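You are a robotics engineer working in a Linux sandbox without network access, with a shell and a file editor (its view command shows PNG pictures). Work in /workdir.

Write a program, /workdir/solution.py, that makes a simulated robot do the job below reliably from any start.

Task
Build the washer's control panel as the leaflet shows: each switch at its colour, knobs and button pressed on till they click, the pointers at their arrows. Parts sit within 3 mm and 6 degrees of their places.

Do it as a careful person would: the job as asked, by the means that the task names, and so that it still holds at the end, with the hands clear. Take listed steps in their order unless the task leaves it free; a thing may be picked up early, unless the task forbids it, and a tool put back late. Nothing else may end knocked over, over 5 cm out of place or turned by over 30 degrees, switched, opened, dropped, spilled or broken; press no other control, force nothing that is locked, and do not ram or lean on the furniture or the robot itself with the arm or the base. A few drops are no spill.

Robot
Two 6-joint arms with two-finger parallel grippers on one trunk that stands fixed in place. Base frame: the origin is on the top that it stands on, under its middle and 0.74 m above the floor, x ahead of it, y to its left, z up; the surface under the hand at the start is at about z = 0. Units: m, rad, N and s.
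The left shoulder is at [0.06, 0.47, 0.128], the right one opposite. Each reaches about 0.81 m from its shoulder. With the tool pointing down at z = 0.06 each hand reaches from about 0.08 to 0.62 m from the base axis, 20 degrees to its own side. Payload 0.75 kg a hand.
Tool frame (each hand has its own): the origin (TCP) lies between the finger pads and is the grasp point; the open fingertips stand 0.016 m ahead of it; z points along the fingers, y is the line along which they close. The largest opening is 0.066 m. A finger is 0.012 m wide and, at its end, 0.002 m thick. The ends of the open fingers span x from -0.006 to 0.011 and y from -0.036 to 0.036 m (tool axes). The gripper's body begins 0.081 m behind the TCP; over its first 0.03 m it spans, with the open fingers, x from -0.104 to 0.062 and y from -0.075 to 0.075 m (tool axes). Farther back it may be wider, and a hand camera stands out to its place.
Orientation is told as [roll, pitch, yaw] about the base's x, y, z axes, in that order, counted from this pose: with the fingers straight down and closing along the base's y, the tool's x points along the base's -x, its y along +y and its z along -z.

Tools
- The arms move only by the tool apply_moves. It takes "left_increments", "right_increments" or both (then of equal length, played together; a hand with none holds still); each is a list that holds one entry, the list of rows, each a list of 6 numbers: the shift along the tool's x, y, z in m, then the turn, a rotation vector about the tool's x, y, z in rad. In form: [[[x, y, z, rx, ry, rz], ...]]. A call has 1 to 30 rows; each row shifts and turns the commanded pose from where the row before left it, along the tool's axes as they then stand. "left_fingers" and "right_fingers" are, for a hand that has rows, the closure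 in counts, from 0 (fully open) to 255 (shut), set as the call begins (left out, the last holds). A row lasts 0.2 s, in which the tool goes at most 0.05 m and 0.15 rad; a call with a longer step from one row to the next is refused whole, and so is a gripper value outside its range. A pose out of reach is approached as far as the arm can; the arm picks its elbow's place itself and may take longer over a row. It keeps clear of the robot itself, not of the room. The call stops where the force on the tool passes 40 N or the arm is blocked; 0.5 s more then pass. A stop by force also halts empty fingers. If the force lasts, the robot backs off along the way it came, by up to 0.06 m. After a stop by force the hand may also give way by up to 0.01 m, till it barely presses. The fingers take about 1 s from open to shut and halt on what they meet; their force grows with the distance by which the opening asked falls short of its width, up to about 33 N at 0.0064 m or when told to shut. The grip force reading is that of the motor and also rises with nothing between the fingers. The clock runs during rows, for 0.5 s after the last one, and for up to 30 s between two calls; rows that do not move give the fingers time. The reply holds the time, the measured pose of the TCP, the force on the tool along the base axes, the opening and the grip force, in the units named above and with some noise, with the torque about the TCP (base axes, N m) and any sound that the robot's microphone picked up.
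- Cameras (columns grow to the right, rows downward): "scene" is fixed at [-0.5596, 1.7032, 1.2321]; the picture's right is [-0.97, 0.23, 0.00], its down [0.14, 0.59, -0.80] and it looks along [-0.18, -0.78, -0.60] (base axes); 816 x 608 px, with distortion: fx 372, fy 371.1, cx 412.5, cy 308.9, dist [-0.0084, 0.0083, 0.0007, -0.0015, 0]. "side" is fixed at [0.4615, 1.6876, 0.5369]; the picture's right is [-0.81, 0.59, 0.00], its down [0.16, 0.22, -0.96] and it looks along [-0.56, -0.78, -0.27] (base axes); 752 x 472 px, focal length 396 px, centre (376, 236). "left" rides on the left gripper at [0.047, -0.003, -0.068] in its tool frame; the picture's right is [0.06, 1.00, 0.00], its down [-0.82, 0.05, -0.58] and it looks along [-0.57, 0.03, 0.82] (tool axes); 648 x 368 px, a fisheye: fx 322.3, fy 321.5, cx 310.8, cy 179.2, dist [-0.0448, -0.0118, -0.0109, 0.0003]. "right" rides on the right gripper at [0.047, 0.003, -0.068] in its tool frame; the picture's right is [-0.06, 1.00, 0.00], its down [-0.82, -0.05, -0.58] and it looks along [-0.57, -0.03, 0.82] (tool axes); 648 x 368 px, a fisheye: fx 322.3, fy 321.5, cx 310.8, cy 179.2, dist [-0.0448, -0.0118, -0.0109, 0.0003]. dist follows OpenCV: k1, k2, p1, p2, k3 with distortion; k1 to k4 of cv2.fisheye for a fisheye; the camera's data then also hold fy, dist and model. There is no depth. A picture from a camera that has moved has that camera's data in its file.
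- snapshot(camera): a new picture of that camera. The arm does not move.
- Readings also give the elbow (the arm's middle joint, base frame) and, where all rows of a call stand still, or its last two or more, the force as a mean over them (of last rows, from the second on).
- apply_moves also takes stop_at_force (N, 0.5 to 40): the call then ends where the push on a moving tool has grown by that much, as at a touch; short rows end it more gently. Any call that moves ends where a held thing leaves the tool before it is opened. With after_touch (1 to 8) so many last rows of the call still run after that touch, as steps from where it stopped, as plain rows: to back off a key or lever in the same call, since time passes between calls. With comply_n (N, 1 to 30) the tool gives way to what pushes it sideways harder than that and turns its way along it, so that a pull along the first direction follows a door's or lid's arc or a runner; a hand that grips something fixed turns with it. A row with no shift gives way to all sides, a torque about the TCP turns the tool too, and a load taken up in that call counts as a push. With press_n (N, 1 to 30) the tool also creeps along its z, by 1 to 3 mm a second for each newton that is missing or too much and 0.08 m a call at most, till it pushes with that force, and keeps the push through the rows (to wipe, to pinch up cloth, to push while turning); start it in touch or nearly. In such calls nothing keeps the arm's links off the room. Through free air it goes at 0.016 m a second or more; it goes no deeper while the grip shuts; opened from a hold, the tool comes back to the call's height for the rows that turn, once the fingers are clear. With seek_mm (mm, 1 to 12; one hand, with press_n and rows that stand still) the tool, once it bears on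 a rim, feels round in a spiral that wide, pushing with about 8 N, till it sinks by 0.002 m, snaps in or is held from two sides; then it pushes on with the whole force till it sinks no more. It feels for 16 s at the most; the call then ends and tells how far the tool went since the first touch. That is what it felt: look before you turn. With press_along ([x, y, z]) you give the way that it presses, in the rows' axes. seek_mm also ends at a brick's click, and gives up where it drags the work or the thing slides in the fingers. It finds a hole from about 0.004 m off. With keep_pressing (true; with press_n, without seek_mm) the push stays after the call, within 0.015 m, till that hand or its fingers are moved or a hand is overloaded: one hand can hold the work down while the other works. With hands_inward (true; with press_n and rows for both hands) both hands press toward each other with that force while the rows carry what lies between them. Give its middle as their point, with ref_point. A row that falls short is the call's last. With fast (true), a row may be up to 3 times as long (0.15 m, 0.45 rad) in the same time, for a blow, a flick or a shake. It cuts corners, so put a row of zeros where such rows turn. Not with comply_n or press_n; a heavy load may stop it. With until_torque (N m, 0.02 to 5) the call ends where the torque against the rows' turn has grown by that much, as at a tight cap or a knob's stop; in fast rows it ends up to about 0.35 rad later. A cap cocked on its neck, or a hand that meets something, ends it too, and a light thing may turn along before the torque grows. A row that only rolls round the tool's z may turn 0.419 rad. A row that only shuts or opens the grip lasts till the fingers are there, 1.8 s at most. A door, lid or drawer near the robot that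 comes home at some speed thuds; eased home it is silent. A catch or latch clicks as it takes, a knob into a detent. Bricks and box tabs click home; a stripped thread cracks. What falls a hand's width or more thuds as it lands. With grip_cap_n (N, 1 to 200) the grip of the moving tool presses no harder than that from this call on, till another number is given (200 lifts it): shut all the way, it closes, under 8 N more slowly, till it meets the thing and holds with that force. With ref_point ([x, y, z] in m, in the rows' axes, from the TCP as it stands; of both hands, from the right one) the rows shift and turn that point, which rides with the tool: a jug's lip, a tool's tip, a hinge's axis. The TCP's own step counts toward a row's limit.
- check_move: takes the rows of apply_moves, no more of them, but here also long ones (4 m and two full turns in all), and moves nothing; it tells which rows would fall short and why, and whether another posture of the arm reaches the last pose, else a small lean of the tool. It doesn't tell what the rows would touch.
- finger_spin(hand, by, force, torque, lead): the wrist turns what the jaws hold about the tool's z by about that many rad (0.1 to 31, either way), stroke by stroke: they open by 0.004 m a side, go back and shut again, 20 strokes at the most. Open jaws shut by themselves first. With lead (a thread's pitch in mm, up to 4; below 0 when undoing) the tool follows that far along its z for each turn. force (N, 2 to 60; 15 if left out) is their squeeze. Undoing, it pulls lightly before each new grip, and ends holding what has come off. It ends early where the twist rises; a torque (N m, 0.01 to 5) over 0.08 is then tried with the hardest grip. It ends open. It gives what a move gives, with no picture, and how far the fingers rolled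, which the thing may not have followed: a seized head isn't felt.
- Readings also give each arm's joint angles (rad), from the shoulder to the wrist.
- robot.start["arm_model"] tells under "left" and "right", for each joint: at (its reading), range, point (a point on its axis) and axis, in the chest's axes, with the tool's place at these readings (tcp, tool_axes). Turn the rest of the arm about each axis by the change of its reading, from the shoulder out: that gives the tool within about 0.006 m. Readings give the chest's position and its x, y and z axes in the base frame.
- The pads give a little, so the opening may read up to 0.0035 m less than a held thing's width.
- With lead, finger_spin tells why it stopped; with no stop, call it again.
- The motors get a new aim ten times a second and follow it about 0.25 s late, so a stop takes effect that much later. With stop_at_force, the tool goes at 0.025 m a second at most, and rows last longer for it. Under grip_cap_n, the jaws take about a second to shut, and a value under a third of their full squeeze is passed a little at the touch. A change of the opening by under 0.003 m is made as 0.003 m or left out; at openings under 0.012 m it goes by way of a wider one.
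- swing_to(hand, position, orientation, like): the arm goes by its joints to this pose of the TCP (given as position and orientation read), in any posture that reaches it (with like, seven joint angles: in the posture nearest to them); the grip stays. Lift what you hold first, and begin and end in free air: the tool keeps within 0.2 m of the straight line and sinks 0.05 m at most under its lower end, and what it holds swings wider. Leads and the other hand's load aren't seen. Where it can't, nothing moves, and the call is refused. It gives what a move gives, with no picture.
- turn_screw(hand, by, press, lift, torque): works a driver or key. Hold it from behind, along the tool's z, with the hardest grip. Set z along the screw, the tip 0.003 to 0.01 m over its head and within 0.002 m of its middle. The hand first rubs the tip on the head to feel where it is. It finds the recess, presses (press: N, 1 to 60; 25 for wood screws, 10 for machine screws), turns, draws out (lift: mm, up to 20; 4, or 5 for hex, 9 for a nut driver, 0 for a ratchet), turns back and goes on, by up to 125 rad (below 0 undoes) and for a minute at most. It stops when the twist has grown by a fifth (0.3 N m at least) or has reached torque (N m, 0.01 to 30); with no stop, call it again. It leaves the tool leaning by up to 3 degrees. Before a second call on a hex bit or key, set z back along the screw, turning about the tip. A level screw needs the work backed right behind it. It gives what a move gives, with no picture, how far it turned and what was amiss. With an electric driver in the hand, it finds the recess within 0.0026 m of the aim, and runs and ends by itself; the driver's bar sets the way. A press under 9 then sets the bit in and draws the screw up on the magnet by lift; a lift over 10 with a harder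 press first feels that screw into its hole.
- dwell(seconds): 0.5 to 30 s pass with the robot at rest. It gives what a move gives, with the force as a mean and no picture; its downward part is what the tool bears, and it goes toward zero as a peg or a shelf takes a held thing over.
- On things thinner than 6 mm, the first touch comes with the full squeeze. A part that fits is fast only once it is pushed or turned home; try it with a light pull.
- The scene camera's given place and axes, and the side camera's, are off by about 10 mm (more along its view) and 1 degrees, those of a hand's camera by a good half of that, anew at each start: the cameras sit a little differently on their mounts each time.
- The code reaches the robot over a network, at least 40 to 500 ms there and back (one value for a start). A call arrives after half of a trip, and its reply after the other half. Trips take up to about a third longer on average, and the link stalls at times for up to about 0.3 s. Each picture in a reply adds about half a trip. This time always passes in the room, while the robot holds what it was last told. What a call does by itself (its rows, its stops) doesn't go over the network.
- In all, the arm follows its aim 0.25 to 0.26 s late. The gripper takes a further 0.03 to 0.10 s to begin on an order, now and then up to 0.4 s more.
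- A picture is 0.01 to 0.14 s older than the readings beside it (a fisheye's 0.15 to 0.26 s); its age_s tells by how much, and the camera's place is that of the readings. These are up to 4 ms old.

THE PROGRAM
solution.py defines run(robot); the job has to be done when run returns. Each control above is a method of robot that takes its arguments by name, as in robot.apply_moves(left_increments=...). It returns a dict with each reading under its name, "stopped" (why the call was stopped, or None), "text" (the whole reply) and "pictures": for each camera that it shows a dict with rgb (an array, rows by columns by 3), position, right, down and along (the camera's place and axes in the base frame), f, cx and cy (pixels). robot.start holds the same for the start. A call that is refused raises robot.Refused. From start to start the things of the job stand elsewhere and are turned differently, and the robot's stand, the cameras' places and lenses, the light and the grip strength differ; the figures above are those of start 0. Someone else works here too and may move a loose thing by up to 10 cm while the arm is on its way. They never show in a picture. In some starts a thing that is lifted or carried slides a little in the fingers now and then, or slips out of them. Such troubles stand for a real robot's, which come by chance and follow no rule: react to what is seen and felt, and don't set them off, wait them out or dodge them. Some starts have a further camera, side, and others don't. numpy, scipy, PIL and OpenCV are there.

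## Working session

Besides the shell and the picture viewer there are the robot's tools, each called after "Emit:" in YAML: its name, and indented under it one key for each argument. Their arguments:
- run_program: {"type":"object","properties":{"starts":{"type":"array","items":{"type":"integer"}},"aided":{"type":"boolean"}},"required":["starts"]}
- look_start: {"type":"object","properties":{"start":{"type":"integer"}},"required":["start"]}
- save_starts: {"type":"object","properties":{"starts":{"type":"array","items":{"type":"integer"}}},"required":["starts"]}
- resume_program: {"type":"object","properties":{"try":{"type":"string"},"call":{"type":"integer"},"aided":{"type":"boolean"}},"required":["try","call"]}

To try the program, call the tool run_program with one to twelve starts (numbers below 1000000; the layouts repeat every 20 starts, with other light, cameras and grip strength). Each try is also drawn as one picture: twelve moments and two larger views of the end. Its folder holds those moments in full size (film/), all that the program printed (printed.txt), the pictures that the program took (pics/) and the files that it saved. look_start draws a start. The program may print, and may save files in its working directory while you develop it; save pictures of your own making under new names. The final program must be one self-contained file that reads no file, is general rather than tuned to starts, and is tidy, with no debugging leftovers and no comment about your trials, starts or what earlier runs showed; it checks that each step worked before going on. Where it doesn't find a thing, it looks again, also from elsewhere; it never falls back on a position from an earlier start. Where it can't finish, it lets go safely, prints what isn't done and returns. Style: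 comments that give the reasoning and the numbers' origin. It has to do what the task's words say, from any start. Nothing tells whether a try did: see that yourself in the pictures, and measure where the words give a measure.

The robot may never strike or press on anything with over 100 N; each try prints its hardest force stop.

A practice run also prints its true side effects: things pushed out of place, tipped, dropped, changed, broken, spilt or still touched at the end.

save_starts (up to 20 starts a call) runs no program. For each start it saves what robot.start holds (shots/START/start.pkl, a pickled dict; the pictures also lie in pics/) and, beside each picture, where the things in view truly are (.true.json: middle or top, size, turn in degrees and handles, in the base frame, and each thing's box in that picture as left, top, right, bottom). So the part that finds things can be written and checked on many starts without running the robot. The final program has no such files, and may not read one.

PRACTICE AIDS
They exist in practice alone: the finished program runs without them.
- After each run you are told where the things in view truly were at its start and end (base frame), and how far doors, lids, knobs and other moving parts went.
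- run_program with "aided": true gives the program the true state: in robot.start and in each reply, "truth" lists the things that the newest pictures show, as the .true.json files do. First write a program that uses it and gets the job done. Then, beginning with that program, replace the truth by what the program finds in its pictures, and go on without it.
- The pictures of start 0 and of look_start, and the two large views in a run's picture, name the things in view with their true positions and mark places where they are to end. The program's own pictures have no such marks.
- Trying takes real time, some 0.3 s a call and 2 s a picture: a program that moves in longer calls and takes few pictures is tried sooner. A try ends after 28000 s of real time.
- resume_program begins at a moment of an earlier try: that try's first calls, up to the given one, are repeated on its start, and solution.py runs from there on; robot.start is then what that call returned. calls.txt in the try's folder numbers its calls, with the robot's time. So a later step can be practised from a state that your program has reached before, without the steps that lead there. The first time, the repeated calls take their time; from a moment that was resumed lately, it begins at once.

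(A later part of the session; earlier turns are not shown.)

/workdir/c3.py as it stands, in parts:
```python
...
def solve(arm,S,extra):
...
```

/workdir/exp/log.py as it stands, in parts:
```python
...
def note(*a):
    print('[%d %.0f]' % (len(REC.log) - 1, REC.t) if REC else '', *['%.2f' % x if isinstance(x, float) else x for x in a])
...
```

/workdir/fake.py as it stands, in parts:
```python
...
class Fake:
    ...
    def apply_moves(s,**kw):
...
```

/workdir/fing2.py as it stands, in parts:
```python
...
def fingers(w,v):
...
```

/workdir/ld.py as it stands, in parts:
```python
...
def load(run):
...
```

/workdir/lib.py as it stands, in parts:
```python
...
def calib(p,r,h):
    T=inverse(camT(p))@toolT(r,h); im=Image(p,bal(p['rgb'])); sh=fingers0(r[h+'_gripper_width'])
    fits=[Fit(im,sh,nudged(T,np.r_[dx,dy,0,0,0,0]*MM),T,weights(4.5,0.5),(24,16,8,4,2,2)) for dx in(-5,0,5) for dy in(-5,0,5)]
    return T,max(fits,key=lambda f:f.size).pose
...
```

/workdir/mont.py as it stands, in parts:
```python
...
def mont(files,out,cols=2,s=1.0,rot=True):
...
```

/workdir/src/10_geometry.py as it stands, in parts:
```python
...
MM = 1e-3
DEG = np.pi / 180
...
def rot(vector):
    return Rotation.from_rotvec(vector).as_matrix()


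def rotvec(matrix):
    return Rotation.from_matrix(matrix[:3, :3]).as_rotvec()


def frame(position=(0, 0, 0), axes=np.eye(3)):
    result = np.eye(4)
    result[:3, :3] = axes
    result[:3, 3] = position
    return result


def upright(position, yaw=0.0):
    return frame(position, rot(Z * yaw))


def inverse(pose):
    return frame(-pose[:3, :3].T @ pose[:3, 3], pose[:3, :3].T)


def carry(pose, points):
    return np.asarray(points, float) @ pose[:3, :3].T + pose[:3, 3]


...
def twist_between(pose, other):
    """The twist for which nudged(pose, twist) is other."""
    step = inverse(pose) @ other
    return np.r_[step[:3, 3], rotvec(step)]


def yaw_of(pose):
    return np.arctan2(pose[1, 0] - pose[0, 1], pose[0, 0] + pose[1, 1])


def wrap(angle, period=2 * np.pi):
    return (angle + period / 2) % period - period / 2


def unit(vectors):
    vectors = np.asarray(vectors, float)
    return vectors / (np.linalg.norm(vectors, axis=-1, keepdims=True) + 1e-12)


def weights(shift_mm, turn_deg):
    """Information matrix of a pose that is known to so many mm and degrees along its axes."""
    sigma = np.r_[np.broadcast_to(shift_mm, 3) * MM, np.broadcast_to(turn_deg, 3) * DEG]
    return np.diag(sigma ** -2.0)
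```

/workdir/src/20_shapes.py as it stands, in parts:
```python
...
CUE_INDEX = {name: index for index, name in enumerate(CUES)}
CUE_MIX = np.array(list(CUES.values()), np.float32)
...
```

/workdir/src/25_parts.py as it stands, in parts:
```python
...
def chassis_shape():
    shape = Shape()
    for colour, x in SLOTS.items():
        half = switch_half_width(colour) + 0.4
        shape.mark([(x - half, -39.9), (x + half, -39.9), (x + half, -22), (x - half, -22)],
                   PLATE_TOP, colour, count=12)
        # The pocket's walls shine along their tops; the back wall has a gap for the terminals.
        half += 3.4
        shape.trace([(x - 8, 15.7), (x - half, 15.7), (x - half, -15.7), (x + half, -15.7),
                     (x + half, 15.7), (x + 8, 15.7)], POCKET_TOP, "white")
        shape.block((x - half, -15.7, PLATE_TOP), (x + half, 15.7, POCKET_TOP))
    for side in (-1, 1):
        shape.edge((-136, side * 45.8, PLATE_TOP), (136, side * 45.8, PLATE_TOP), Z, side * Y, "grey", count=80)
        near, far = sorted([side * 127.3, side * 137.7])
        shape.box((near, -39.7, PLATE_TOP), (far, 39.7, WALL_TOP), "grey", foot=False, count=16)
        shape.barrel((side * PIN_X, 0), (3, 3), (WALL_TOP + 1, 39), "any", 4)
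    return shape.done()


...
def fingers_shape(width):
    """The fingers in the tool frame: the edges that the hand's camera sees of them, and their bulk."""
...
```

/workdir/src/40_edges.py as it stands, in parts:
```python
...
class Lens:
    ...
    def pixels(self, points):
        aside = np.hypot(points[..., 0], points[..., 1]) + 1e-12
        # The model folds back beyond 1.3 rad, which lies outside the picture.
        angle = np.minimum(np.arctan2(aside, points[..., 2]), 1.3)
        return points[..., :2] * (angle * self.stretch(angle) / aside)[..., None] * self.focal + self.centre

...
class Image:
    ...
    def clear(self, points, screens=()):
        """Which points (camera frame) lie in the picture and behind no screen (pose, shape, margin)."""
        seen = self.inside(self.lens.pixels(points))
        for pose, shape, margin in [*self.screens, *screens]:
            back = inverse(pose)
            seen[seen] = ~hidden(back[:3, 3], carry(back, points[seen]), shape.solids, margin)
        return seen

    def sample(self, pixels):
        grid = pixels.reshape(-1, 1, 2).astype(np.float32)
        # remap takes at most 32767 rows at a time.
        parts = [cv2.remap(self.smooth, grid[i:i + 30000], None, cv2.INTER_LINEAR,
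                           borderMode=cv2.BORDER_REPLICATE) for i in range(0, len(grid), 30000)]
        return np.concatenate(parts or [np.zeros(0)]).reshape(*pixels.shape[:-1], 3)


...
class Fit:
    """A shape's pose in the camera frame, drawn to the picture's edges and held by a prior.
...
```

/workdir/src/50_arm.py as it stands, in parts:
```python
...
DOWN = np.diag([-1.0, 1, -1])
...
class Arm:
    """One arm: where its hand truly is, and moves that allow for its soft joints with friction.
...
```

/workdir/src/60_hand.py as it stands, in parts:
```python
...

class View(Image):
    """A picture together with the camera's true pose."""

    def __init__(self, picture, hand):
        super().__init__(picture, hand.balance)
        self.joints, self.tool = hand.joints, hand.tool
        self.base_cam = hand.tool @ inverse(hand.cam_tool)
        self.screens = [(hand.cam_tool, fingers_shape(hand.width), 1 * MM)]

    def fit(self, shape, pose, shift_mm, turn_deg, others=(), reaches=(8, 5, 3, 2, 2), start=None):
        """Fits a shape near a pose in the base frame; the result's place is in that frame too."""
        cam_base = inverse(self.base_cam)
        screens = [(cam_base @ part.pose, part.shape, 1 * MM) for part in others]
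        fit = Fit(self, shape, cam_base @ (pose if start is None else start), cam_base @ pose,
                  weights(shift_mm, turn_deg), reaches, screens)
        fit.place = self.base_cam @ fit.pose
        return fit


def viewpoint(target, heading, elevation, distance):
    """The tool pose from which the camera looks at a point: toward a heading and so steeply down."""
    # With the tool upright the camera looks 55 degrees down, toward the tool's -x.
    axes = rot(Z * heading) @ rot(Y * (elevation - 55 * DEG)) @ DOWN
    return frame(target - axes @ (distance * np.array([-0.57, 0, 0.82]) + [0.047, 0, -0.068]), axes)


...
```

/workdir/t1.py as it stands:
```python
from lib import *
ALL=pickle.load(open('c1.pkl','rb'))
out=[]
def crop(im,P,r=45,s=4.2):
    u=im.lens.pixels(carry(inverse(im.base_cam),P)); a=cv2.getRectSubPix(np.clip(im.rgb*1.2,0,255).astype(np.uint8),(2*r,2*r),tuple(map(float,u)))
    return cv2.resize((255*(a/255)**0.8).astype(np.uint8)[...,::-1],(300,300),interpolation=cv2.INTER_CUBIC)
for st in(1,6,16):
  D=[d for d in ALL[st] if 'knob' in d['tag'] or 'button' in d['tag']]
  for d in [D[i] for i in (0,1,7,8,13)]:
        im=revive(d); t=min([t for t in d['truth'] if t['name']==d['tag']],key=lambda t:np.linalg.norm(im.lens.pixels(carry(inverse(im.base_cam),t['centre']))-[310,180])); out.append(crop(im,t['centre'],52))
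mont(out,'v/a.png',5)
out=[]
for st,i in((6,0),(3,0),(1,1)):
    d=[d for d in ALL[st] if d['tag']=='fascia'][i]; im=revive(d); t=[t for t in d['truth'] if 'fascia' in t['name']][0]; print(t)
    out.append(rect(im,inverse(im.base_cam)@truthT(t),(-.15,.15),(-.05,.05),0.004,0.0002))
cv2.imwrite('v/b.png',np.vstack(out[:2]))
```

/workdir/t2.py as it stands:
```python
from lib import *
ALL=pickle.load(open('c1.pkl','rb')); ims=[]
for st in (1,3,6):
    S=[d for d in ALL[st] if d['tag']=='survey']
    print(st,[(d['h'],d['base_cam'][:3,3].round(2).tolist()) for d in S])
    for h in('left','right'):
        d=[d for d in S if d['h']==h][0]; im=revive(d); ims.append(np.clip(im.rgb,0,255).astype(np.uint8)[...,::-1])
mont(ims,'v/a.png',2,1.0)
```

View /workdir/v/a.png

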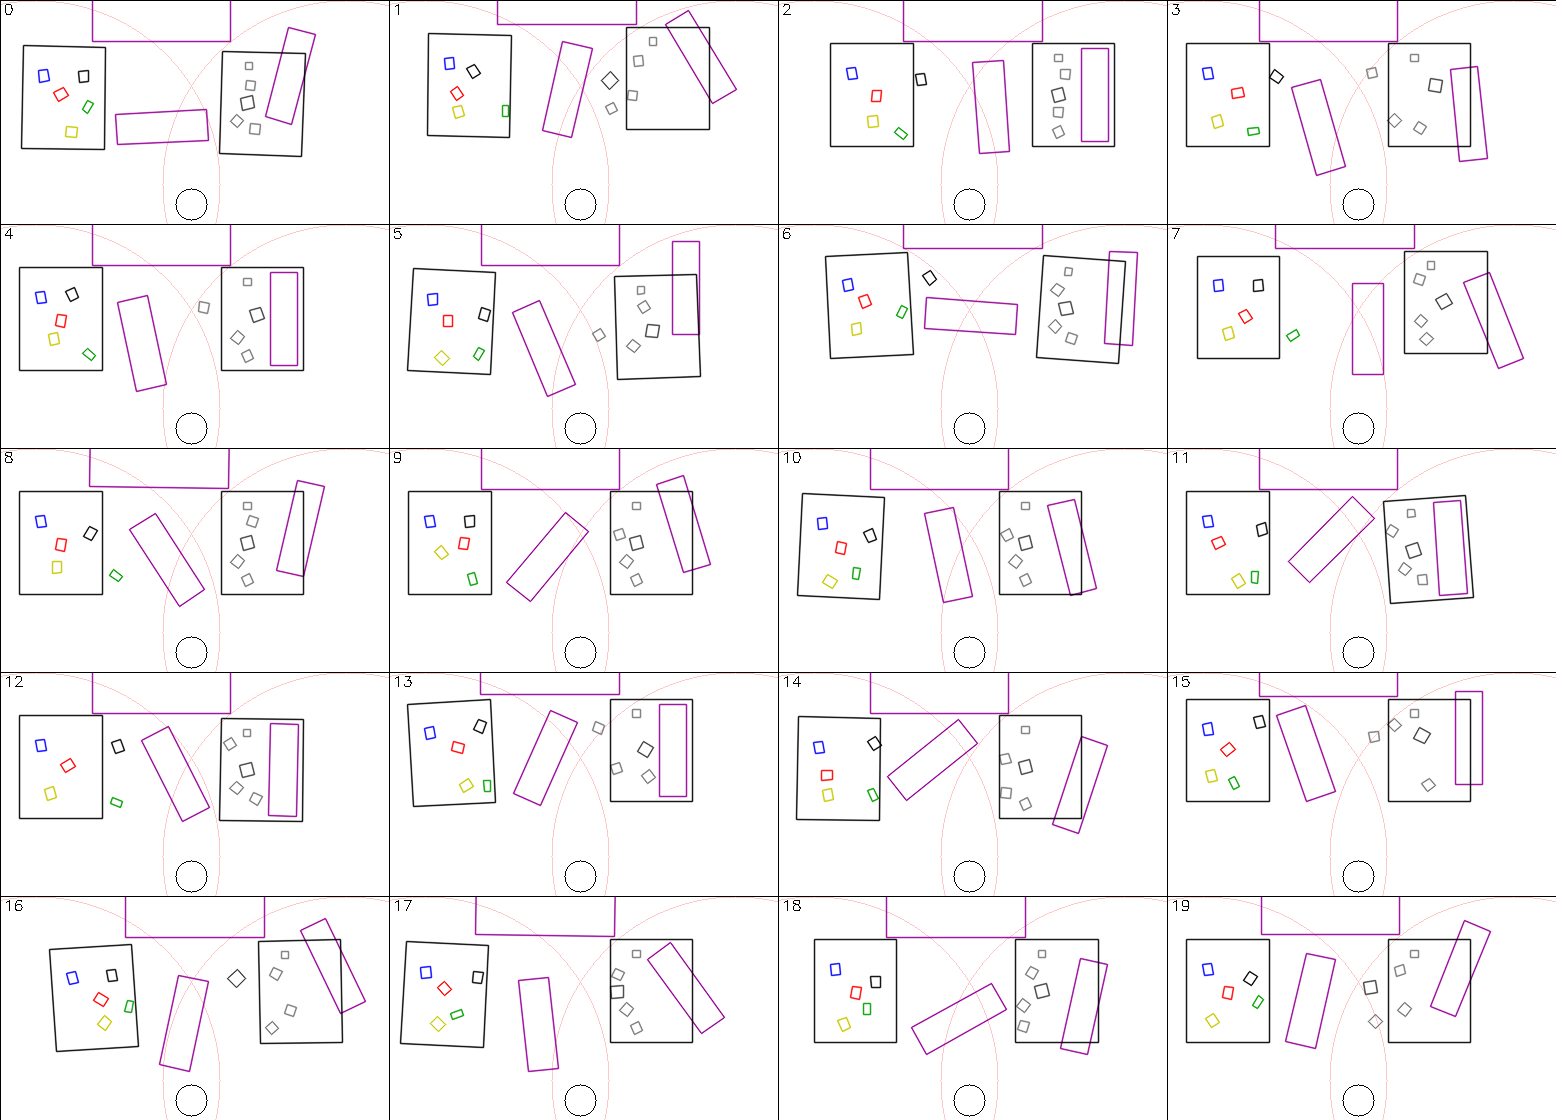

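```bash
cd /workdir && rm -f an*.py an*.pkl t1.py t2.py c2.pkl ch4.pkl && mkdir -p old && mv ch1.py ch2.py ch3.py ch4.py c1.py c3.py col1.py fing*.py kn1.py sw1.py bundle.py summ.py old/ && cat fa1.py | head -12 && cat ld.py mont.py && python3 - <<'E'
from lib import *
st=pickle.load(open('shots/0/start.pkl','rb'))
class R0: start=st
for h in('left','right'):
    a=Arm(R0,h); c=a.chain; print(h,c.limits.T,c.at,c.shoulder,c.points,c.axes,sep='\n')
a=Arm(R0,'left');c=a.chain
for z in(0.03,0.1,0.2):
  for r in(0.06,0.1,0.14,0.18,0.22,0.3,0.4,0.5,0.54):
    print(z,r,c.solve(frame([0.06+r,0.47,z],DOWN)))
import time;t=time.time()
for i in range(100): c.solve(frame([0.3,0.1,0.05],rot(Z*1.)@DOWN))
print((time.time()-t)/100)
E
```

```text
from bundle import *
v0=dict(x0=-100.14,x1=-47.81,x2=8.47,x3=63.63,x4=108.6,hy=0,hr=5.3,px=132.5,pr=3.5,L=140,f=-42,b=42,li=37.5,lz=21,t=3,ay0=22.5,ay1=29,aw=3.2)
def fascia(v):
    s=Shape(3); t=v['t']; L=v['L']
    for i in range(5):
        x=v['x%d'%i]; s.spot((x,v['hy']),v['hr'],t,'any',12)
        if i<4: s.mark([(x,v['ay0']),(x+v['aw'],v['ay1']),(x-v['aw'],v['ay1'])],t,'teal',count=3)
    for sg in(-1,1):
        s.spot((sg*v['px'],v['hy']),v['pr'],t,'any',8)
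        s.edge((sg*L,v['f'],t),(sg*L,v['li'],t),Z,sg*X,'grey',False,24); s.edge((sg*L,v['f'],0),(sg*L,v['b'],0),-Z,sg*X,'grey',False,24)
        s.edge((sg*L,v['li'],t),(sg*L,v['li'],v['lz']),-Y,sg*X,'grey',False,6); s.edge((sg*L,v['b'],0),(sg*L,v['b'],v['lz']),Y,sg*X,'grey',False,6)
    for y,z,a,b,sharp in((v['f'],t,Z,-Y,False),(v['f'],0,-Z,-Y,False),(v['li'],v['lz'],Z,-Y,True),(v['b'],v['lz'],Z,Y,True),(v['b'],0,-Z,Y,False)):
import pickle,cv2,numpy as np
def load(run):
    L=pickle.load(open(f'runs/{run}/log.pkl','rb'))
    out=[];last=None
    for l in L:
        r=l['r']
        if 'left_position' in r: last=r
        for c,p in r['pictures'].items():
            if l['name']=='start' and c in('scene','side'): continue
            p=dict(p); p['rgb']=cv2.imdecode(np.frombuffer(p['png'],np.uint8),1); p['cam']=c; p['tag']=l['tag']; p['r']=last; p['truth']=r.get('truth'); p['cmd']=l.get('cmd'); out.append(p)
    return out,L
import cv2,sys,numpy as np
def mont(files,out,cols=2,s=1.0,rot=True):
    ims=[]
    for f in files:
        im=cv2.imread(f) if isinstance(f,str) else f
        if rot: im=im[::-1,::-1]
        im=cv2.resize(im,None,fx=s,fy=s,interpolation=cv2.INTER_CUBIC)
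        if isinstance(f,str): cv2.putText(im,f.split('/')[-1][:-4],(3,14),0,0.5,(0,255,255),1)
        ims.append(im)
    while len(ims)%cols: ims.append(np.zeros_like(ims[0]))
    cv2.imwrite(out,np.vstack([np.hstack(ims[i:i+cols]) for i in range(0,len(ims),cols)]))
if __name__=='__main__':
    mont(sys.argv[4:],sys.argv[1],int(sys.argv[2]),float(sys.argv[3]))
left
[[-3.05 -1.82  0.03 -3.05 -1.83 -3.05]
 [ 3.05  1.22  3.11  3.05  2.2   3.05]]
[0.9  0.25 1.27 0.   1.63 0.9 ]
[0.06 0.47 0.13]
[[0.06 0.47 0.08]
 [0.06 0.47 0.13]
 [0.14 0.37 0.4 ]
 [0.27 0.21 0.41]
 [0.33 0.13 0.42]
 [0.33 0.13 0.31]]
[[ 0.    0.   -1.  ]
 [ 0.78  0.62  0.  ]
 [ 0.78  0.62  0.  ]
 [-0.62  0.78 -0.04]
 [ 0.78  0.62 -0.  ]
 [ 0.01 -0.01  1.  ]]
right
[[-3.05 -1.82  0.03 -3.05 -1.83 -3.05]
 [ 3.05  1.22  3.11  3.05  2.2   3.05]]
[0.91 0.32 1.03 0.   1.81 0.9 ]
[ 0.06 -0.47  0.13]
[[ 0.06 -0.47  0.08]
 [ 0.06 -0.47  0.13]
 [ 0.15 -0.35  0.39]
 [ 0.27 -0.2   0.44]
 [ 0.33 -0.12  0.46]
 [ 0.33 -0.12  0.36]]
[[ 0.    0.    1.  ]
 [-0.79  0.62  0.  ]
 [-0.79  0.62  0.  ]
 [ 0.6   0.77  0.22]
 [-0.79  0.62  0.  ]
 [-0.01 -0.01 -1.  ]]
0.03 0.06 [-0.   -0.99  2.95 -0.    1.18 -0.  ]
0.03 0.1 [-0.   -0.71  2.86 -0.    0.99 -0.  ]
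0.03 0.14 [-0.   -0.5   2.76 -0.    0.89 -0.  ]
0.03 0.18 [-0.   -0.33  2.64 -0.    0.84 -0.  ]
0.03 0.22 [-0.   -0.19  2.51 -0.    0.82 -0.  ]
0.03 0.3 [ 0.    0.04  2.24 -0.    0.86 -0.  ]
0.03 0.4 [ 0.    0.32  1.84 -0.    0.99 -0.  ]
0.03 0.5 [ 0.    0.61  1.33 -0.    1.2  -0.  ]
0.03 0.54 [ 0.    0.76  1.06 -0.    1.32 -0.  ]
0.1 0.06 [-0.   -1.09  2.73 -0.    1.51 -0.  ]
0.1 0.1 [-0.   -0.88  2.67 -0.    1.35 -0.  ]
0.1 0.14 [-0.   -0.68  2.59 -0.    1.24 -0.  ]
0.1 0.18 [-0.   -0.51  2.49 -0.    1.16 -0.  ]
0.1 0.22 [-0.   -0.36  2.38 -0.    1.12 -0.  ]
0.1 0.3 [ 0.   -0.09  2.12 -0.    1.11 -0.  ]
0.1 0.4 [ 0.    0.21  1.73 -0.    1.2  -0.  ]
0.1 0.5 [ 0.    0.54  1.22 -0.    1.39 -0.  ]
0.1 0.54 [ 0.    0.71  0.92 -0.    1.51 -0.  ]
0.2 0.06 [-0.   -1.05  2.38 -0.    1.81 -0.  ]
0.2 0.1 [-0.   -0.9   2.34 -0.    1.7  -0.  ]
0.2 0.14 [-0.   -0.74  2.28 -0.    1.61 -0.  ]
0.2 0.18 [-0.   -0.6   2.2  -0.    1.54 -0.  ]
0.2 0.22 [-0.   -0.46  2.11 -0.    1.49 -0.  ]
0.2 0.3 [ 0.   -0.19  1.87 -0.    1.46 -0.  ]
0.2 0.4 [ 0.    0.14  1.49 -0.    1.51 -0.  ]
0.2 0.5 [ 0.    0.53  0.9  -0.    1.72 -0.  ]
0.2 0.54 [ 0.    0.85  0.32 -0.    1.97 -0.  ]
0.002170772552490234
```

```bash
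cd /workdir && cat > src/50_arm.py <<'E'
# ---------------------------------------------------------------------------
# Arms
# ---------------------------------------------------------------------------

# The readings list seven joints, of which the third is a dummy.
JOINTS = [0, 1, 3, 4, 5, 6]
# Each joint is a spring with friction: the command has to be ahead of it by so much (rad) to
# move it backward or forward. Measured on slow moves in free air, 0.45 m out from the shoulder.
LEADS = np.array([[-1.7, -27.6, -11.2, -1.9, -4.8, -2.2], [1.7, 5.8, 2.6, 1.9, 1.6, 2.2]]) * 1e-3
# The shoulder's leads change with its load, by so much for each metre farther out.
LEAD_SLOPES = np.array([[0, -54, 0, 0, 0, 0], [0, -35, 0, 0, 0, 0]]) * 1e-3
WRIST = np.array([0, 0, -0.2])
OPENING = 0.066
DOWN = np.diag([-1.0, 1, -1])


class Trouble(Exception):
    """A step didn't work; the text says what went wrong."""


class Chain:
    """An arm's kinematics, from robot.start["arm_model"]."""

    def __init__(self, model, chest):
        self.at = np.array(model["at"])[JOINTS]
        self.limits = np.array(model["range"])[JOINTS]
        self.points = carry(chest, model["point"])[JOINTS]
        self.axes = unit(np.array(model["axis"])[JOINTS] @ chest[:3, :3].T)
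        self.tool = chest @ frame(model["tcp"], rot(rotvec(np.transpose(model["tool_axes"]))))
        self.shoulder = self.points[1]

    def links(self, joints):
        """How each link has moved from where the model has it."""
        turns = rot(self.axes * (joints - self.at)[:, None])
        return list(accumulate((frame(point - turn @ point, turn) for point, turn in zip(self.points, turns)),
                               np.matmul))

    def forward(self, joints):
        return self.links(joints)[-1] @ self.tool

    def refine(self, pose, joints):
        """The joint angles near the given ones that put the tool at a pose, or None."""
        for _ in range(30):
            links = np.array(self.links(joints))
            tool = links[-1] @ self.tool
            error = np.r_[pose[:3, 3] - tool[:3, 3], rotvec(pose[:3, :3] @ tool[:3, :3].T)]
            if np.abs(error).max() < 1e-6:
                return joints
            axes = np.einsum("nij,nj->ni", links[:, :3, :3], self.axes)
            points = np.einsum("nij,nj->ni", links[:, :3, :3], self.points) + links[:, :3, 3]
            jacobian = np.hstack([np.cross(axes, tool[:3, 3] - points), axes]).T
            step = np.linalg.solve(jacobian.T @ jacobian + 1e-6 * np.eye(6), jacobian.T @ error)
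            joints = joints + step / max(1, np.abs(step).max() / 0.5)
        return None

    def solve(self, pose):
        """The joint angles for a pose with the elbow up and the wrist bent down, or None."""
        now, wanted = carry(self.tool, WRIST) - self.shoulder, carry(pose, WRIST) - self.shoulder
        swing = wrap(np.arctan2(wanted[1], wanted[0]) - np.arctan2(now[1], now[0]))
        joints = self.at + [swing * self.axes[0, 2], 0, 0, 0, 0, 0]
        joints[5] += yaw_of(pose @ inverse(self.forward(joints))) * np.sign(self.axes[5, 2])
        joints = self.refine(pose, joints)
        return None if joints is None else wrap(joints)


class Arm:
    """One arm: where its hand truly is, and moves that allow for its soft joints with friction.

    The true joint angles differ from the read ones by constant offsets. All poses that go in
    and out are true ones; joints and aim (the command) are angles as the robot reads them.
    """

    def __init__(self, robot, side):
        self.robot, self.side = robot, side
        start = robot.start
        chest = frame(start["chest position"], rot(rotvec(np.transpose(start["chest axes"]))))
        self.chain = Chain(start["arm_model"][side], chest)
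        self.offsets = np.zeros(6)
        self.learned = np.zeros((2, 6))
        self.closure = 0
        self.heard = ""
        self.take(start)
        # The robot starts out aiming straight down, about 5 mm above where the hand has sunk to.
        self.aim = self.chain.refine(frame(self.tool[:3, 3] + 5 * MM * Z, DOWN), self.joints)

    def take(self, reply):
        def reading(name):
            return np.array(reply[f"{self.side}_{name}"])

        read = frame(reading("position"), Rotation.from_euler("xyz", reading("orientation")).as_matrix() @ DOWN)
        # The pose is given more finely than the joint angles.
        coarse = reading("joint angles")[JOINTS]
        fine = self.chain.refine(read, coarse)
        self.joints = coarse if fine is None or np.abs(fine - coarse).max() > 0.01 else fine
        self.width = float(reading("gripper_width"))
        self.force = reading("mean force" if f"{self.side}_mean force" in reply else "wrist_force")
        self.heard += str(reply.get("heard") or "")

    @property
    def tool(self):
        return self.pose_at(self.joints)

    def pose_at(self, joints):
        return self.chain.forward(joints + self.offsets)

    def joints_for(self, pose):
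        joints = self.chain.solve(pose)
        if joints is None:
            raise Trouble(f"a place is out of the {self.side} arm's reach")
        return wrap(joints - self.offsets)

    def stretch(self, poses):
        """How far the wrist is from the shoulder."""
        return np.linalg.norm(poses[..., :3, :3] @ WRIST + poses[..., :3, 3] - self.chain.shoulder, axis=-1)

    def leads(self, joints):
        out = np.hypot(*(carry(self.chain.forward(joints), WRIST) - self.chain.shoulder)[:2])
        return LEADS + LEAD_SLOPES * (out - 0.45) + self.learned

    def send(self, aims, rest=2):
        """Moves the command through these joint angles. Tells whether the robot ran it to its end."""
        poses = [self.chain.forward(self.aim)]
        for aim in aims:
            step = twist_between(poses[-1], self.chain.forward(aim))
            # A row may go 0.05 m and turn 0.15 rad.
            count = int(max(np.linalg.norm(step[:3]) / 0.045, np.linalg.norm(step[3:]) / 0.14)) + 1
            poses += [self.chain.forward(between) for between in np.linspace(self.aim, aim, count + 1)[1:]]
            self.aim = aim
        rows = [twist_between(*pair).tolist() for pair in zip(poses, poses[1:])] + [[0.0] * 6] * rest
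        for first in range(0, len(rows), 30):
            reply = self.robot.apply_moves(**{f"{self.side}_increments": [rows[first:first + 30]],
                                              f"{self.side}_fingers": self.closure})
            self.take(reply)
            if reply["stopped"]:
                note("STOPPED", self.side, reply["stopped"])  # dev
                # After a stop the robot aims at where the hand is.
                self.aim = self.joints
                return False
        return True

    def line(self, goal, step):
        """Joint angles along a straight line to a goal, so far apart at most."""
        first, last = self.chain.forward(self.joints), self.chain.forward(goal)
        count = int(max(np.linalg.norm(last[:3, 3] - first[:3, 3]) / step,
                        np.abs(goal - self.joints)[3:].max() / 0.125)) + 1
        for share in np.arange(1, count) / count:
            # The hand turns as the joints would turn it, which keeps the wrist within its range.
            between = self.joints + share * (goal - self.joints)
            pose = frame(first[:3, 3] + share * (last[:3, 3] - first[:3, 3]), self.chain.forward(between)[:3, :3])
            joints = self.chain.refine(pose, between)
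            yield between if joints is None else joints
        yield goal

    def move(self, pose, step=0.035, free=True):
        """Goes straight to a pose, by so much a row. In free air, the miss teaches it the leads."""
        goal = self.joints_for(pose)
        aims, before = [], self.joints
        lead, way = np.clip(self.aim - self.joints, *self.leads(self.joints)), np.zeros(6)
        for joints in self.line(goal, step):
            # A joint that hardly has to move keeps its lead, and so stays put.
            moves = np.abs(joints - before) > 1.5e-4
            way = np.where(moves, np.sign(joints - before), way)
            back, forth = self.leads(joints)
            lead = np.where(way > 0, forth, np.where(way < 0, back, lead))
            if not aims:
                # All joints are wound up first, so that they set off together.
                aims.append(before + lead)
            aims.append(joints + lead)
            before = joints
        done = self.send(aims)
        if done and free:
            # Most of a miss comes from the load, and so holds for the other way in part, too.
            shares = np.where(np.array([way < 0, way > 0]), 0.6, 0.3) * (way != 0)
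            self.learned += shares * np.clip(goal - self.joints, -6e-3, 6e-3)
            self.learned = np.clip(self.learned, -0.015, 0.015)
        note_move(self, pose, step, free)  # dev
        return done

    def ease(self, pose, point, free=True):
        """A small, slow move that puts a point which rides with the tool exactly where the pose has it.

        The big joints go by jerks of a millimetre. So they only see to the height, and the wrist
        makes up for the rest by leaning the hand about that point, by up to a degree.
        """
        wrist = carry(pose, WRIST)
        aside = (carry(self.tool, WRIST) - wrist) * [1, 1, 0]
        aside *= min(1, 3.5 * MM / (np.linalg.norm(aside) + 1e-9))
        lean = rot(np.cross(Z, aside) / (wrist - point)[2])
        return self.move(frame(point - lean @ point, lean) @ pose, 4 * MM, free)

    def bear(self, depth):
        """Lowers the command by so much, whether the hand follows or not."""
        return self.send([self.chain.refine(raised(self.chain.forward(self.aim), -depth), self.aim)])

    def relax(self):
        """Takes the strain out of the joints where they stand."""
        return self.send([self.joints + self.leads(self.joints).mean(axis=0)])

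    def open_to(self, width):
        """Sets the opening; the fingers take about a second for their whole way."""
        before, self.closure = self.closure, int(np.clip(round(255 * (1 - width / OPENING)), 0, 255))
        self.send([], rest=3 + abs(self.closure - before) // 50)


E
python3 - <<'E'
import re
p='/workdir/src/10_geometry.py'; s=open(p).read()
s=s.replace("import cv2\n","from itertools import accumulate, permutations\n\nimport cv2\n")
s=s.replace('''def inverse(pose):''','''def raised(pose, height):
    return frame(Z * height) @ pose


def inverse(pose):''')
open(p,'w').write(s)
E
python3 - <<'E'
import pickle
A=pickle.load(open('/workdir/c1.pkl','rb'))
for st,L in A.items(): print(st,[(d['h'][0],d['tag'][:9]) for d in L])
print(A[1][0].keys())
E
grep -n "snap\|heard" runs/005_start36/printed.txt | head -5; python3 - <<'E'
import pickle
L=pickle.load(open('/workdir/runs/005_start36/log.pkl','rb'))
print([ (i,l['r']['heard']) for i,l in enumerate(L) if 'heard' in l['r']]); print(L[5]['r'].keys())
print([t for t in L[0]['r']['truth'] if 'chassis' in t['name']])
E
```

```text
1 [('r', ''), ('l', ''), ('l', 'survey'), ('l', 'survey'), ('l', 'chassis'), ('l', 'chassis'), ('l', 'chassis'), ('l', 'chassis'), ('l', 'chassis'), ('l', 'chassis'), ('l', 'blue swit'), ('l', 'blue swit'), ('l', 'blue swit'), ('l', 'red switc'), ('l', 'red switc'), ('l', 'red switc'), ('l', 'black swi'), ('l', 'black swi'), ('l', 'black swi'), ('l', 'yellow sw'), ('l', 'yellow sw'), ('l', 'yellow sw'), ('l', 'green swi'), ('l', 'green swi'), ('l', 'green swi'), ('l', 'fing90'), ('l', 'fing160'), ('l', 'fing255'), ('l', 'fing0'), ('r', 'survey'), ('r', 'survey'), ('r', 'chassis'), ('r', 'chassis'), ('r', 'chassis'), ('r', 'chassis'), ('r', 'chassis'), ('r', 'chassis'), ('r', 'small kno'),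 ('r', 'small kno'), ('r', 'small kno'), ('r', 'small kno'), ('r', 'small kno'), ('r', 'small kno'), ('r', 'large kno'), ('r', 'large kno'), ('r', 'large kno'), ('r', 'small kno'), ('r', 'small kno'), ('r', 'small kno'), ('r', 'start but'), ('r', 'start but'), ('r', 'start but'), ('r', 'fascia'), ('r', 'fascia'), ('r', 'fascia'), ('r', 'fascia'), ('r', 'fascia'), ('r', 'fascia'), ('r', 'fing90'), ('r', 'fing160'), ('r', 'fing255'), ('r', 'fing0'), ('r', 'wall'), ('r', 'wall'), ('r', 'wall'), ('r', 'wall'), ('r', 'wall')]
3 [('r', ''), ('l', ''), ('l', 'survey'), ('l', 'survey'), ('l', 'chassis'), ('l', 'chassis'), ('l', 'chassis'), ('l', 'chassis'), ('l', 'chassis'), ('l', 'chassis'), ('l', 'blue swit'), ('l', 'blue swit'), ('l', 'blue swit'), ('l', 'red switc'), ('l', 'red switc'), ('l', 'red switc'), ('l', 'black swi'), ('l', 'black swi'), ('l', 'black swi'), ('l', 'yellow sw'), ('l', 'yellow sw'), ('l', 'yellow sw'), ('l', 'green swi'), ('l', 'green swi'), ('l', 'green swi'), ('l', 'fing90'), ('l', 'fing160'), ('l', 'fing255'), ('l', 'fing0'), ('r', 'survey'), ('r', 'survey'), ('r', 'chassis'), ('r', 'chassis'), ('r', 'chassis'), ('r', 'small kno'), ('r', 'small kno'), ('r', 'small kno'), ('r', 'small kno'), ('r', 'small kno'), ('r', 'small kno'), ('r', 'large kno'), ('r', 'large kno'), ('r', 'large kno'), ('r', 'small kno'), ('r', 'small kno'), ('r', 'small kno'), ('r', 'start but'), ('r', 'start but'), ('r', 'start but'), ('r', 'fascia'), ('r', 'fascia'), ('r', 'fascia'), ('r', 'fascia'), ('r', 'fascia'), ('r', 'fascia'), ('r', 'fing90'), ('r', 'fing160'), ('r', 'fing255'), ('r', 'fing0'), ('l', 'wall'), ('l', 'wall'), ('l', 'wall'), ('l', 'wall'), ('l', 'wall')]
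6 [('r', ''), ('l', ''), ('l', 'survey'), ('l', 'survey'), ('l', 'chassis'), ('l', 'chassis'), ('l', 'chassis'), ('l', 'chassis'), ('l', 'chassis'), ('l', 'chassis'), ('l', 'blue swit'), ('l', 'blue swit'), ('l', 'blue swit'), ('l', 'red switc'), ('l', 'red switc'), ('l', 'red switc'), ('l', 'black swi'), ('l', 'black swi'), ('l', 'black swi'), ('l', 'yellow sw'), ('l', 'yellow sw'), ('l', 'yellow sw'), ('l', 'green swi'), ('l', 'green swi'), ('l', 'green swi'), ('l', 'fing90'), ('l', 'fing160'), ('l', 'fing255'), ('l', 'fing0'), ('r', 'survey'), ('r', 'survey'), ('r', 'chassis'), ('r', 'chassis'), ('r', 'chassis'), ('r', 'chassis'), ('r', 'chassis'), ('r', 'chassis'), ('r', 'small kno'), ('r', 'small kno'), ('r', 'small kno'), ('r', 'small kno'), ('r', 'small kno'), ('r', 'small kno'), ('r', 'large kno'), ('r', 'large kno'), ('r', 'large kno'), ('r', 'small kno'), ('r', 'small kno'), ('r', 'small kno'), ('r', 'start but'), ('r', 'start but'), ('r', 'start but'), ('r', 'fascia'), ('r', 'fascia'), ('r', 'fascia'), ('r', 'fascia'), ('r', 'fascia'), ('r', 'fascia'), ('r', 'fing90'), ('r', 'fing160'), ('r', 'fing255'), ('r', 'fing0'), ('l', 'wall'), ('l', 'wall'), ('l', 'wall'), ('l', 'wall'), ('l', 'wall')]
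16 [('r', ''), ('l', ''), ('l', 'survey'), ('l', 'survey'), ('l', 'chassis'), ('l', 'chassis'), ('l', 'chassis'), ('l', 'chassis'), ('l', 'chassis'), ('l', 'chassis'), ('l', 'blue swit'), ('l', 'blue swit'), ('l', 'blue swit'), ('l', 'red switc'), ('l', 'red switc'), ('l', 'red switc'), ('l', 'black swi'), ('l', 'black swi'), ('l', 'black swi'), ('l', 'yellow sw'), ('l', 'yellow sw'), ('l', 'yellow sw'), ('l', 'green swi'), ('l', 'green swi'), ('l', 'green swi'), ('l', 'fing90'), ('l', 'fing160'), ('l', 'fing255'), ('l', 'fing0'), ('r', 'survey'), ('r', 'survey'), ('r', 'chassis'), ('r', 'chassis'), ('r', 'chassis'), ('r', 'chassis'), ('r', 'chassis'), ('r', 'chassis'), ('r', 'small kno'), ('r', 'small kno'), ('r', 'small kno'), ('r', 'small kno'), ('r', 'small kno'), ('r', 'small kno'), ('r', 'large kno'), ('r', 'large kno'), ('r', 'large kno'), ('r', 'small kno'), ('r', 'small kno'), ('r', 'small kno'), ('r', 'start but'), ('r', 'start but'), ('r', 'start but'), ('r', 'fascia'), ('r', 'fascia'), ('r', 'fascia'), ('r', 'fascia'), ('r', 'fascia'), ('r', 'fascia'), ('r', 'fing90'), ('r', 'fing160'), ('r', 'fing255'), ('r', 'fing0'), ('l', 'wall'), ('l', 'wall'), ('l', 'wall'), ('l', 'wall'), ('l', 'wall')]
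dict_keys(['wood', 'joints', 'cam_tool', 'given', 'base_cam', 'p', 'tag', 'h', 'truth', 'run', 'ch', 'mount', 'chassis'])
[]
dict_keys(['stopped', 'text', 'taken', 'truth', 'pictures'])
[{'name': 'panel chassis', 'centre': [0.234, 0.022, 0.021], 'size': [0.276, 0.092, 0.042], 'yaw': -12.0, 'tilt': 0, 'foot_top_z': [0.0, 0.042]}]
```

```bash
cd /workdir && python3 - <<'E'
import pickle
for s in (16,36,56):
    L=pickle.load(open(f'/workdir/runs/005_start{s}/log.pkl','rb'))
    print([ (i,l['r']['heard']) for i,l in enumerate(L) if 'heard' in l['r']])
    print([ (i,l['r']['stopped']) for i,l in enumerate(L) if l['r'].get('stopped')])
    fa=[(t['centre'],t['foot_top_z'],t['tilt']) for l in L for t in (l['r'].get('truth') or []) if 'fascia' in t['name']]
    print(fa[-1])
E
sed -i 's/^PLATE_TOP, POCKET_TOP, WALL_TOP, PIN_X = .*/PLATE_TOP, POCKET_TOP, WALL_TOP, PIN_X = 7, 15, 33.7, 132/; s/(WALL_TOP + 1, 39), "any", 4/(WALL_TOP + 1, 40), "any", 4/' src/25_parts.py; cat fa1.py | grep -A3 "def ftruth"; cat geo.py | grep -n "def "
```

```text
[(286, 'snap'), (326, 'thud'), (442, 'thud')]
[(322, 'stopped in row 7 (right hand): the force on the tool passed its limit at 40 N (the readings are from after the stop); the commanded pose is now the measured one'), (438, 'stopped in row 3 (right hand): the force on the tool passed its limit at 40 N (the readings are from after the stop); the commanded pose is now the measured one')]
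([0.234, 0.022, 0.048], [0.034, 0.063], 2)
[]
[(42, 'stopped in row 21 (left hand): the held thing left the tool; the commanded pose is now the measured one'), (192, 'stopped in row 9 (left hand): the held thing left the tool; the commanded pose is now the measured one'), (360, 'stopped in row 7 (right hand): the force on the tool passed its limit at 40 N (the readings are from after the stop); the commanded pose is now the measured one'), (400, 'stopped in row 7 (right hand): the force on the tool passed its limit at 47 N (the readings are from after the stop); the commanded pose is now the measured one')]
([0.253, 0.089, 0.03], [0.0, 0.059], 29)
[(321, 'snap'), (438, 'snap')]
[]
([0.248, 0.086, 0.031], [0.0, 0.061], 31)
def ftruth(t):
    return frame(t['centre'],rot(Z*t['yaw']*DEG)@rot(-X*t['tilt']*DEG))@frame([0,0,-0.0105])
if __name__=='__main__':
    ALL=pickle.load(open('c1.pkl','rb')); data=[]
3:def T_(R=np.eye(3),p=(0,0,0)):
5:def inv(T): return T_(T[:3,:3].T,-T[:3,:3].T@T[:3,3])
6:def app(T,P): return np.asarray(P)@T[:3,:3].T+T[:3,3]
7:def rz(a): return Rot.from_rotvec([0,0,a]).as_matrix()
8:def camT(p): return T_(Rot.from_matrix(np.array([p['right'],p['down'],p['along']]).T).as_matrix(),p['position'])
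9:def proj(p,X):
13:def unproj(p,uv):
18:def rect(p,Tco,xr,yr,z,res):
22:def grid(im,xr,yr,res,step=0.01,col=(255,0,255)):
30:def truthT(t): return T_(rz(np.radians(t['yaw'])),[t['centre'][0],t['centre'][1],t['foot_top_z'][0]])
```

```bash
cd /workdir && sed -i 's/7, 15, 33.7, 132/7, 15, 34, 132/' src/25_parts.py && cat > src/45_views.py <<'E'
# ---------------------------------------------------------------------------
# Pictures of the bench
# ---------------------------------------------------------------------------

# Top views cover all that the arms can reach, in cells of 2.5 mm.
CELL = 2.5 * MM
GRID = np.stack(np.meshgrid(np.arange(0, 0.6, CELL), np.arange(-0.68, 0.68, CELL), [0.0], indexing="ij"), -1)[:, :, 0]


class View(Image):
    """A picture together with the camera's true pose."""

    def __init__(self, picture, hand):
        super().__init__(picture, hand.balance)
        self.hand, self.joints, self.tool = hand, hand.joints, hand.tool
        self.base_cam = hand.tool @ inverse(hand.cam_tool)
        self.cam_base = inverse(self.base_cam)
        self.screens = [(hand.cam_tool, fingers_shape(hand.width), 1 * MM)]

    def colours(self, points):
        return self.sample(self.lens.pixels(carry(self.cam_base, points)))

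    def shows(self, points):
        """Which points lie in plain view: near, not at a grazing angle and not behind the fingers."""
        rays = points - self.base_cam[:3, 3]
        distance = np.linalg.norm(rays, axis=-1)
        seen = (distance < 0.5) & (-rays[..., 2] > 0.35 * distance)
        seen[seen] = self.clear(carry(self.cam_base, points[seen]))
        return seen

    def fit(self, shape, pose, shift_mm, turn_deg, reach_mm, others=(), start=None):
        """Fits a shape near a pose in the base frame; the result's place is in that frame too."""
        reach = reach_mm * MM * self.lens.focal[0] / np.linalg.norm(pose[:3, 3] - self.base_cam[:3, 3])
        reaches = [each for each in (18, 12, 8, 5) if each < 1.25 * reach] + [3, 2, 2]
        screens = [(self.cam_base @ part.pose, part.shape, 1 * MM) for part in others]
        fit = Fit(self, shape, self.cam_base @ (pose if start is None else start), self.cam_base @ pose,
                  weights(shift_mm, turn_deg), reaches, screens)
        fit.view, fit.place = self, self.base_cam @ fit.pose
        return fit


class TopView:
    """What some views show of a level plane, as seen from straight above."""

    def __init__(self, views, height):
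        points = GRID + Z * height
        total, count = np.zeros(GRID.shape, np.float32), np.zeros(GRID.shape[:2], np.float32)
        for view in views:
            seen = view.shows(points)
            total[seen] += view.colours(points[seen])
            count += seen
        self.seen = np.minimum(count, 1)
        self.rgb = total / np.maximum(count, 1)[..., None]

    def patches(self, cue, half_mm, yaws=(0,), count=4, most=0.6, band_mm=1000):
        """The likeliest poses of a rectangle that has more of a cue inside than around it.

        Contrast counts up to most, so that a small vivid thing can't outdo a large pale one, and
        only within a band along the outline.
        """
        signal = self.rgb @ CUE_MIX[CUE_INDEX[cue]] / (self.rgb.mean(axis=2) + 25)
        signal = np.clip(signal - np.median(signal[self.seen > 0]), -most, most) * self.seen
        span = int((np.hypot(*half_mm) + 15) * MM / CELL)
        around = np.mgrid[-span:span + 1, -span:span + 1].transpose(1, 2, 0) * CELL / MM

        def mean(mask):
            mask = np.float32(mask / mask.sum())
            sums = [cv2.filter2D(each, -1, mask, borderType=cv2.BORDER_CONSTANT) for each in (signal, self.seen)]
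            return sums[0] / (sums[1] + 0.2)

        scores = []
        for yaw in yaws:
            outside = (np.abs(around @ rot(Z * yaw)[:2, :2]) - half_mm).max(axis=2)
            scores.append(mean((outside < 0) & (outside > -band_mm)) - mean((outside > 2) & (outside < 14)))
        best = np.max(scores, axis=0)
        apart = int(min(half_mm) * MM / CELL) * 2 + 1
        peaks = np.argwhere((best == cv2.dilate(best, np.ones((apart, apart)))) & (best > 0.05 * most))
        peaks = sorted(map(tuple, peaks), key=lambda cell: -best[cell])[:count]
        return [upright(GRID[cell], yaws[np.argmax([score[cell] for score in scores])]) for cell in peaks]


E
cat > dev.py <<'E'
from lib import *
import types
def tpose(t):
    if 'fascia' in t['name']: return frame(t['centre'], rot(Z * t['yaw'] * DEG) @ rot(-X * t['tilt'] * DEG)) @ frame([0, 0, -0.0105])
    return upright([t['centre'][0], t['centre'][1], t['foot_top_z'][0]], t['yaw'] * DEG) @ frame([0, -0.0052 if 'switch' in t['name'] else 0, 0])
def view1(d,balance):
    p=dict(d['p']); p['rgb']=cv2.imdecode(np.frombuffer(p['png'],np.uint8),1)
    h=types.SimpleNamespace(balance=balance,joints=d['joints'],tool=d['base_cam']@d['mount'],cam_tool=d['mount'],width=p['r'][d['h']+'_gripper_width'],side=d['h'])
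    v=View(p,h); v.truth=d['truth']; v.tag=d['tag']; return v
def c1views():
    for st,L in pickle.load(open('c1.pkl','rb')).items():
        B={h:np.array([1.12,1,0.81])*140/[d for d in L if d['h']==h][1]['wood'] for h in('left','right')}
        for d in L:
            if d['tag'] and not d['tag'].startswith(('fing','wall')): yield st,view1(d,B[d['h']])
def showtop(t,cue=None):
    if cue is None: im=np.clip(t.rgb,0,255).astype(np.uint8)[...,::-1]
    else:
        s=t.rgb @ CUE_MIX[CUE_INDEX[cue]] / (t.rgb.mean(axis=2) + 25); s=(s-np.median(s[t.seen>0]))*t.seen
        im=np.repeat(np.clip(128+s*350,0,255).astype(np.uint8)[...,None],3,2)
    return np.ascontiguousarray(im[::-1,::-1])
def tpx(p): return (int(GRID.shape[1]-1-(p[1]+0.68)/CELL),int(GRID.shape[0]-1-p[0]/CELL))
def tbox(im,T,half,col): cv2.polylines(im,[np.array([tpx(carry(T,[a*half[0]*MM,b*half[1]*MM,0])) for a,b in((1,1),(1,-1),(-1,-1),(-1,1))])],True,col,1)
E
python3 - <<'E'
p='/workdir/src/60_hand.py'; s=open(p).read()
a=s.index('class View(Image)'); b=s.index('def viewpoint')
open(p,'w').write(s[:a]+s[b:])
E
cat > t1.py <<'E'
from dev import *
V={}
for st,v in c1views():
    if v.tag=='survey': V.setdefault(st,[]).append(v)
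out=[]
for st,vs in V.items():
    t0=time.time(); t=TopView(vs,0.012); t1=time.time()
    a=showtop(t); b=showtop(t,'grey')
    for T in t.patches('grey',(155,125),np.arange(-10,11,2.5)*DEG,2,0.12,12): tbox(b,T,(155,125),(0,0,255))
    for T in t.patches('grey',(140,42),np.arange(0,180,7.5)*DEG,3,0.35): tbox(b,T,(140,42),(0,255,0))
    print(t1-t0,time.time()-t1)
    out+=[a,b]
mont(out,'v/a.png',2,1.4,False)
E
python3 t1.py
```

```text
0.3244359493255615 1.3124868869781494
0.31046271324157715 1.2951133251190186
0.30451393127441406 1.2944226264953613
0.2961850166320801 1.286329984664917
```

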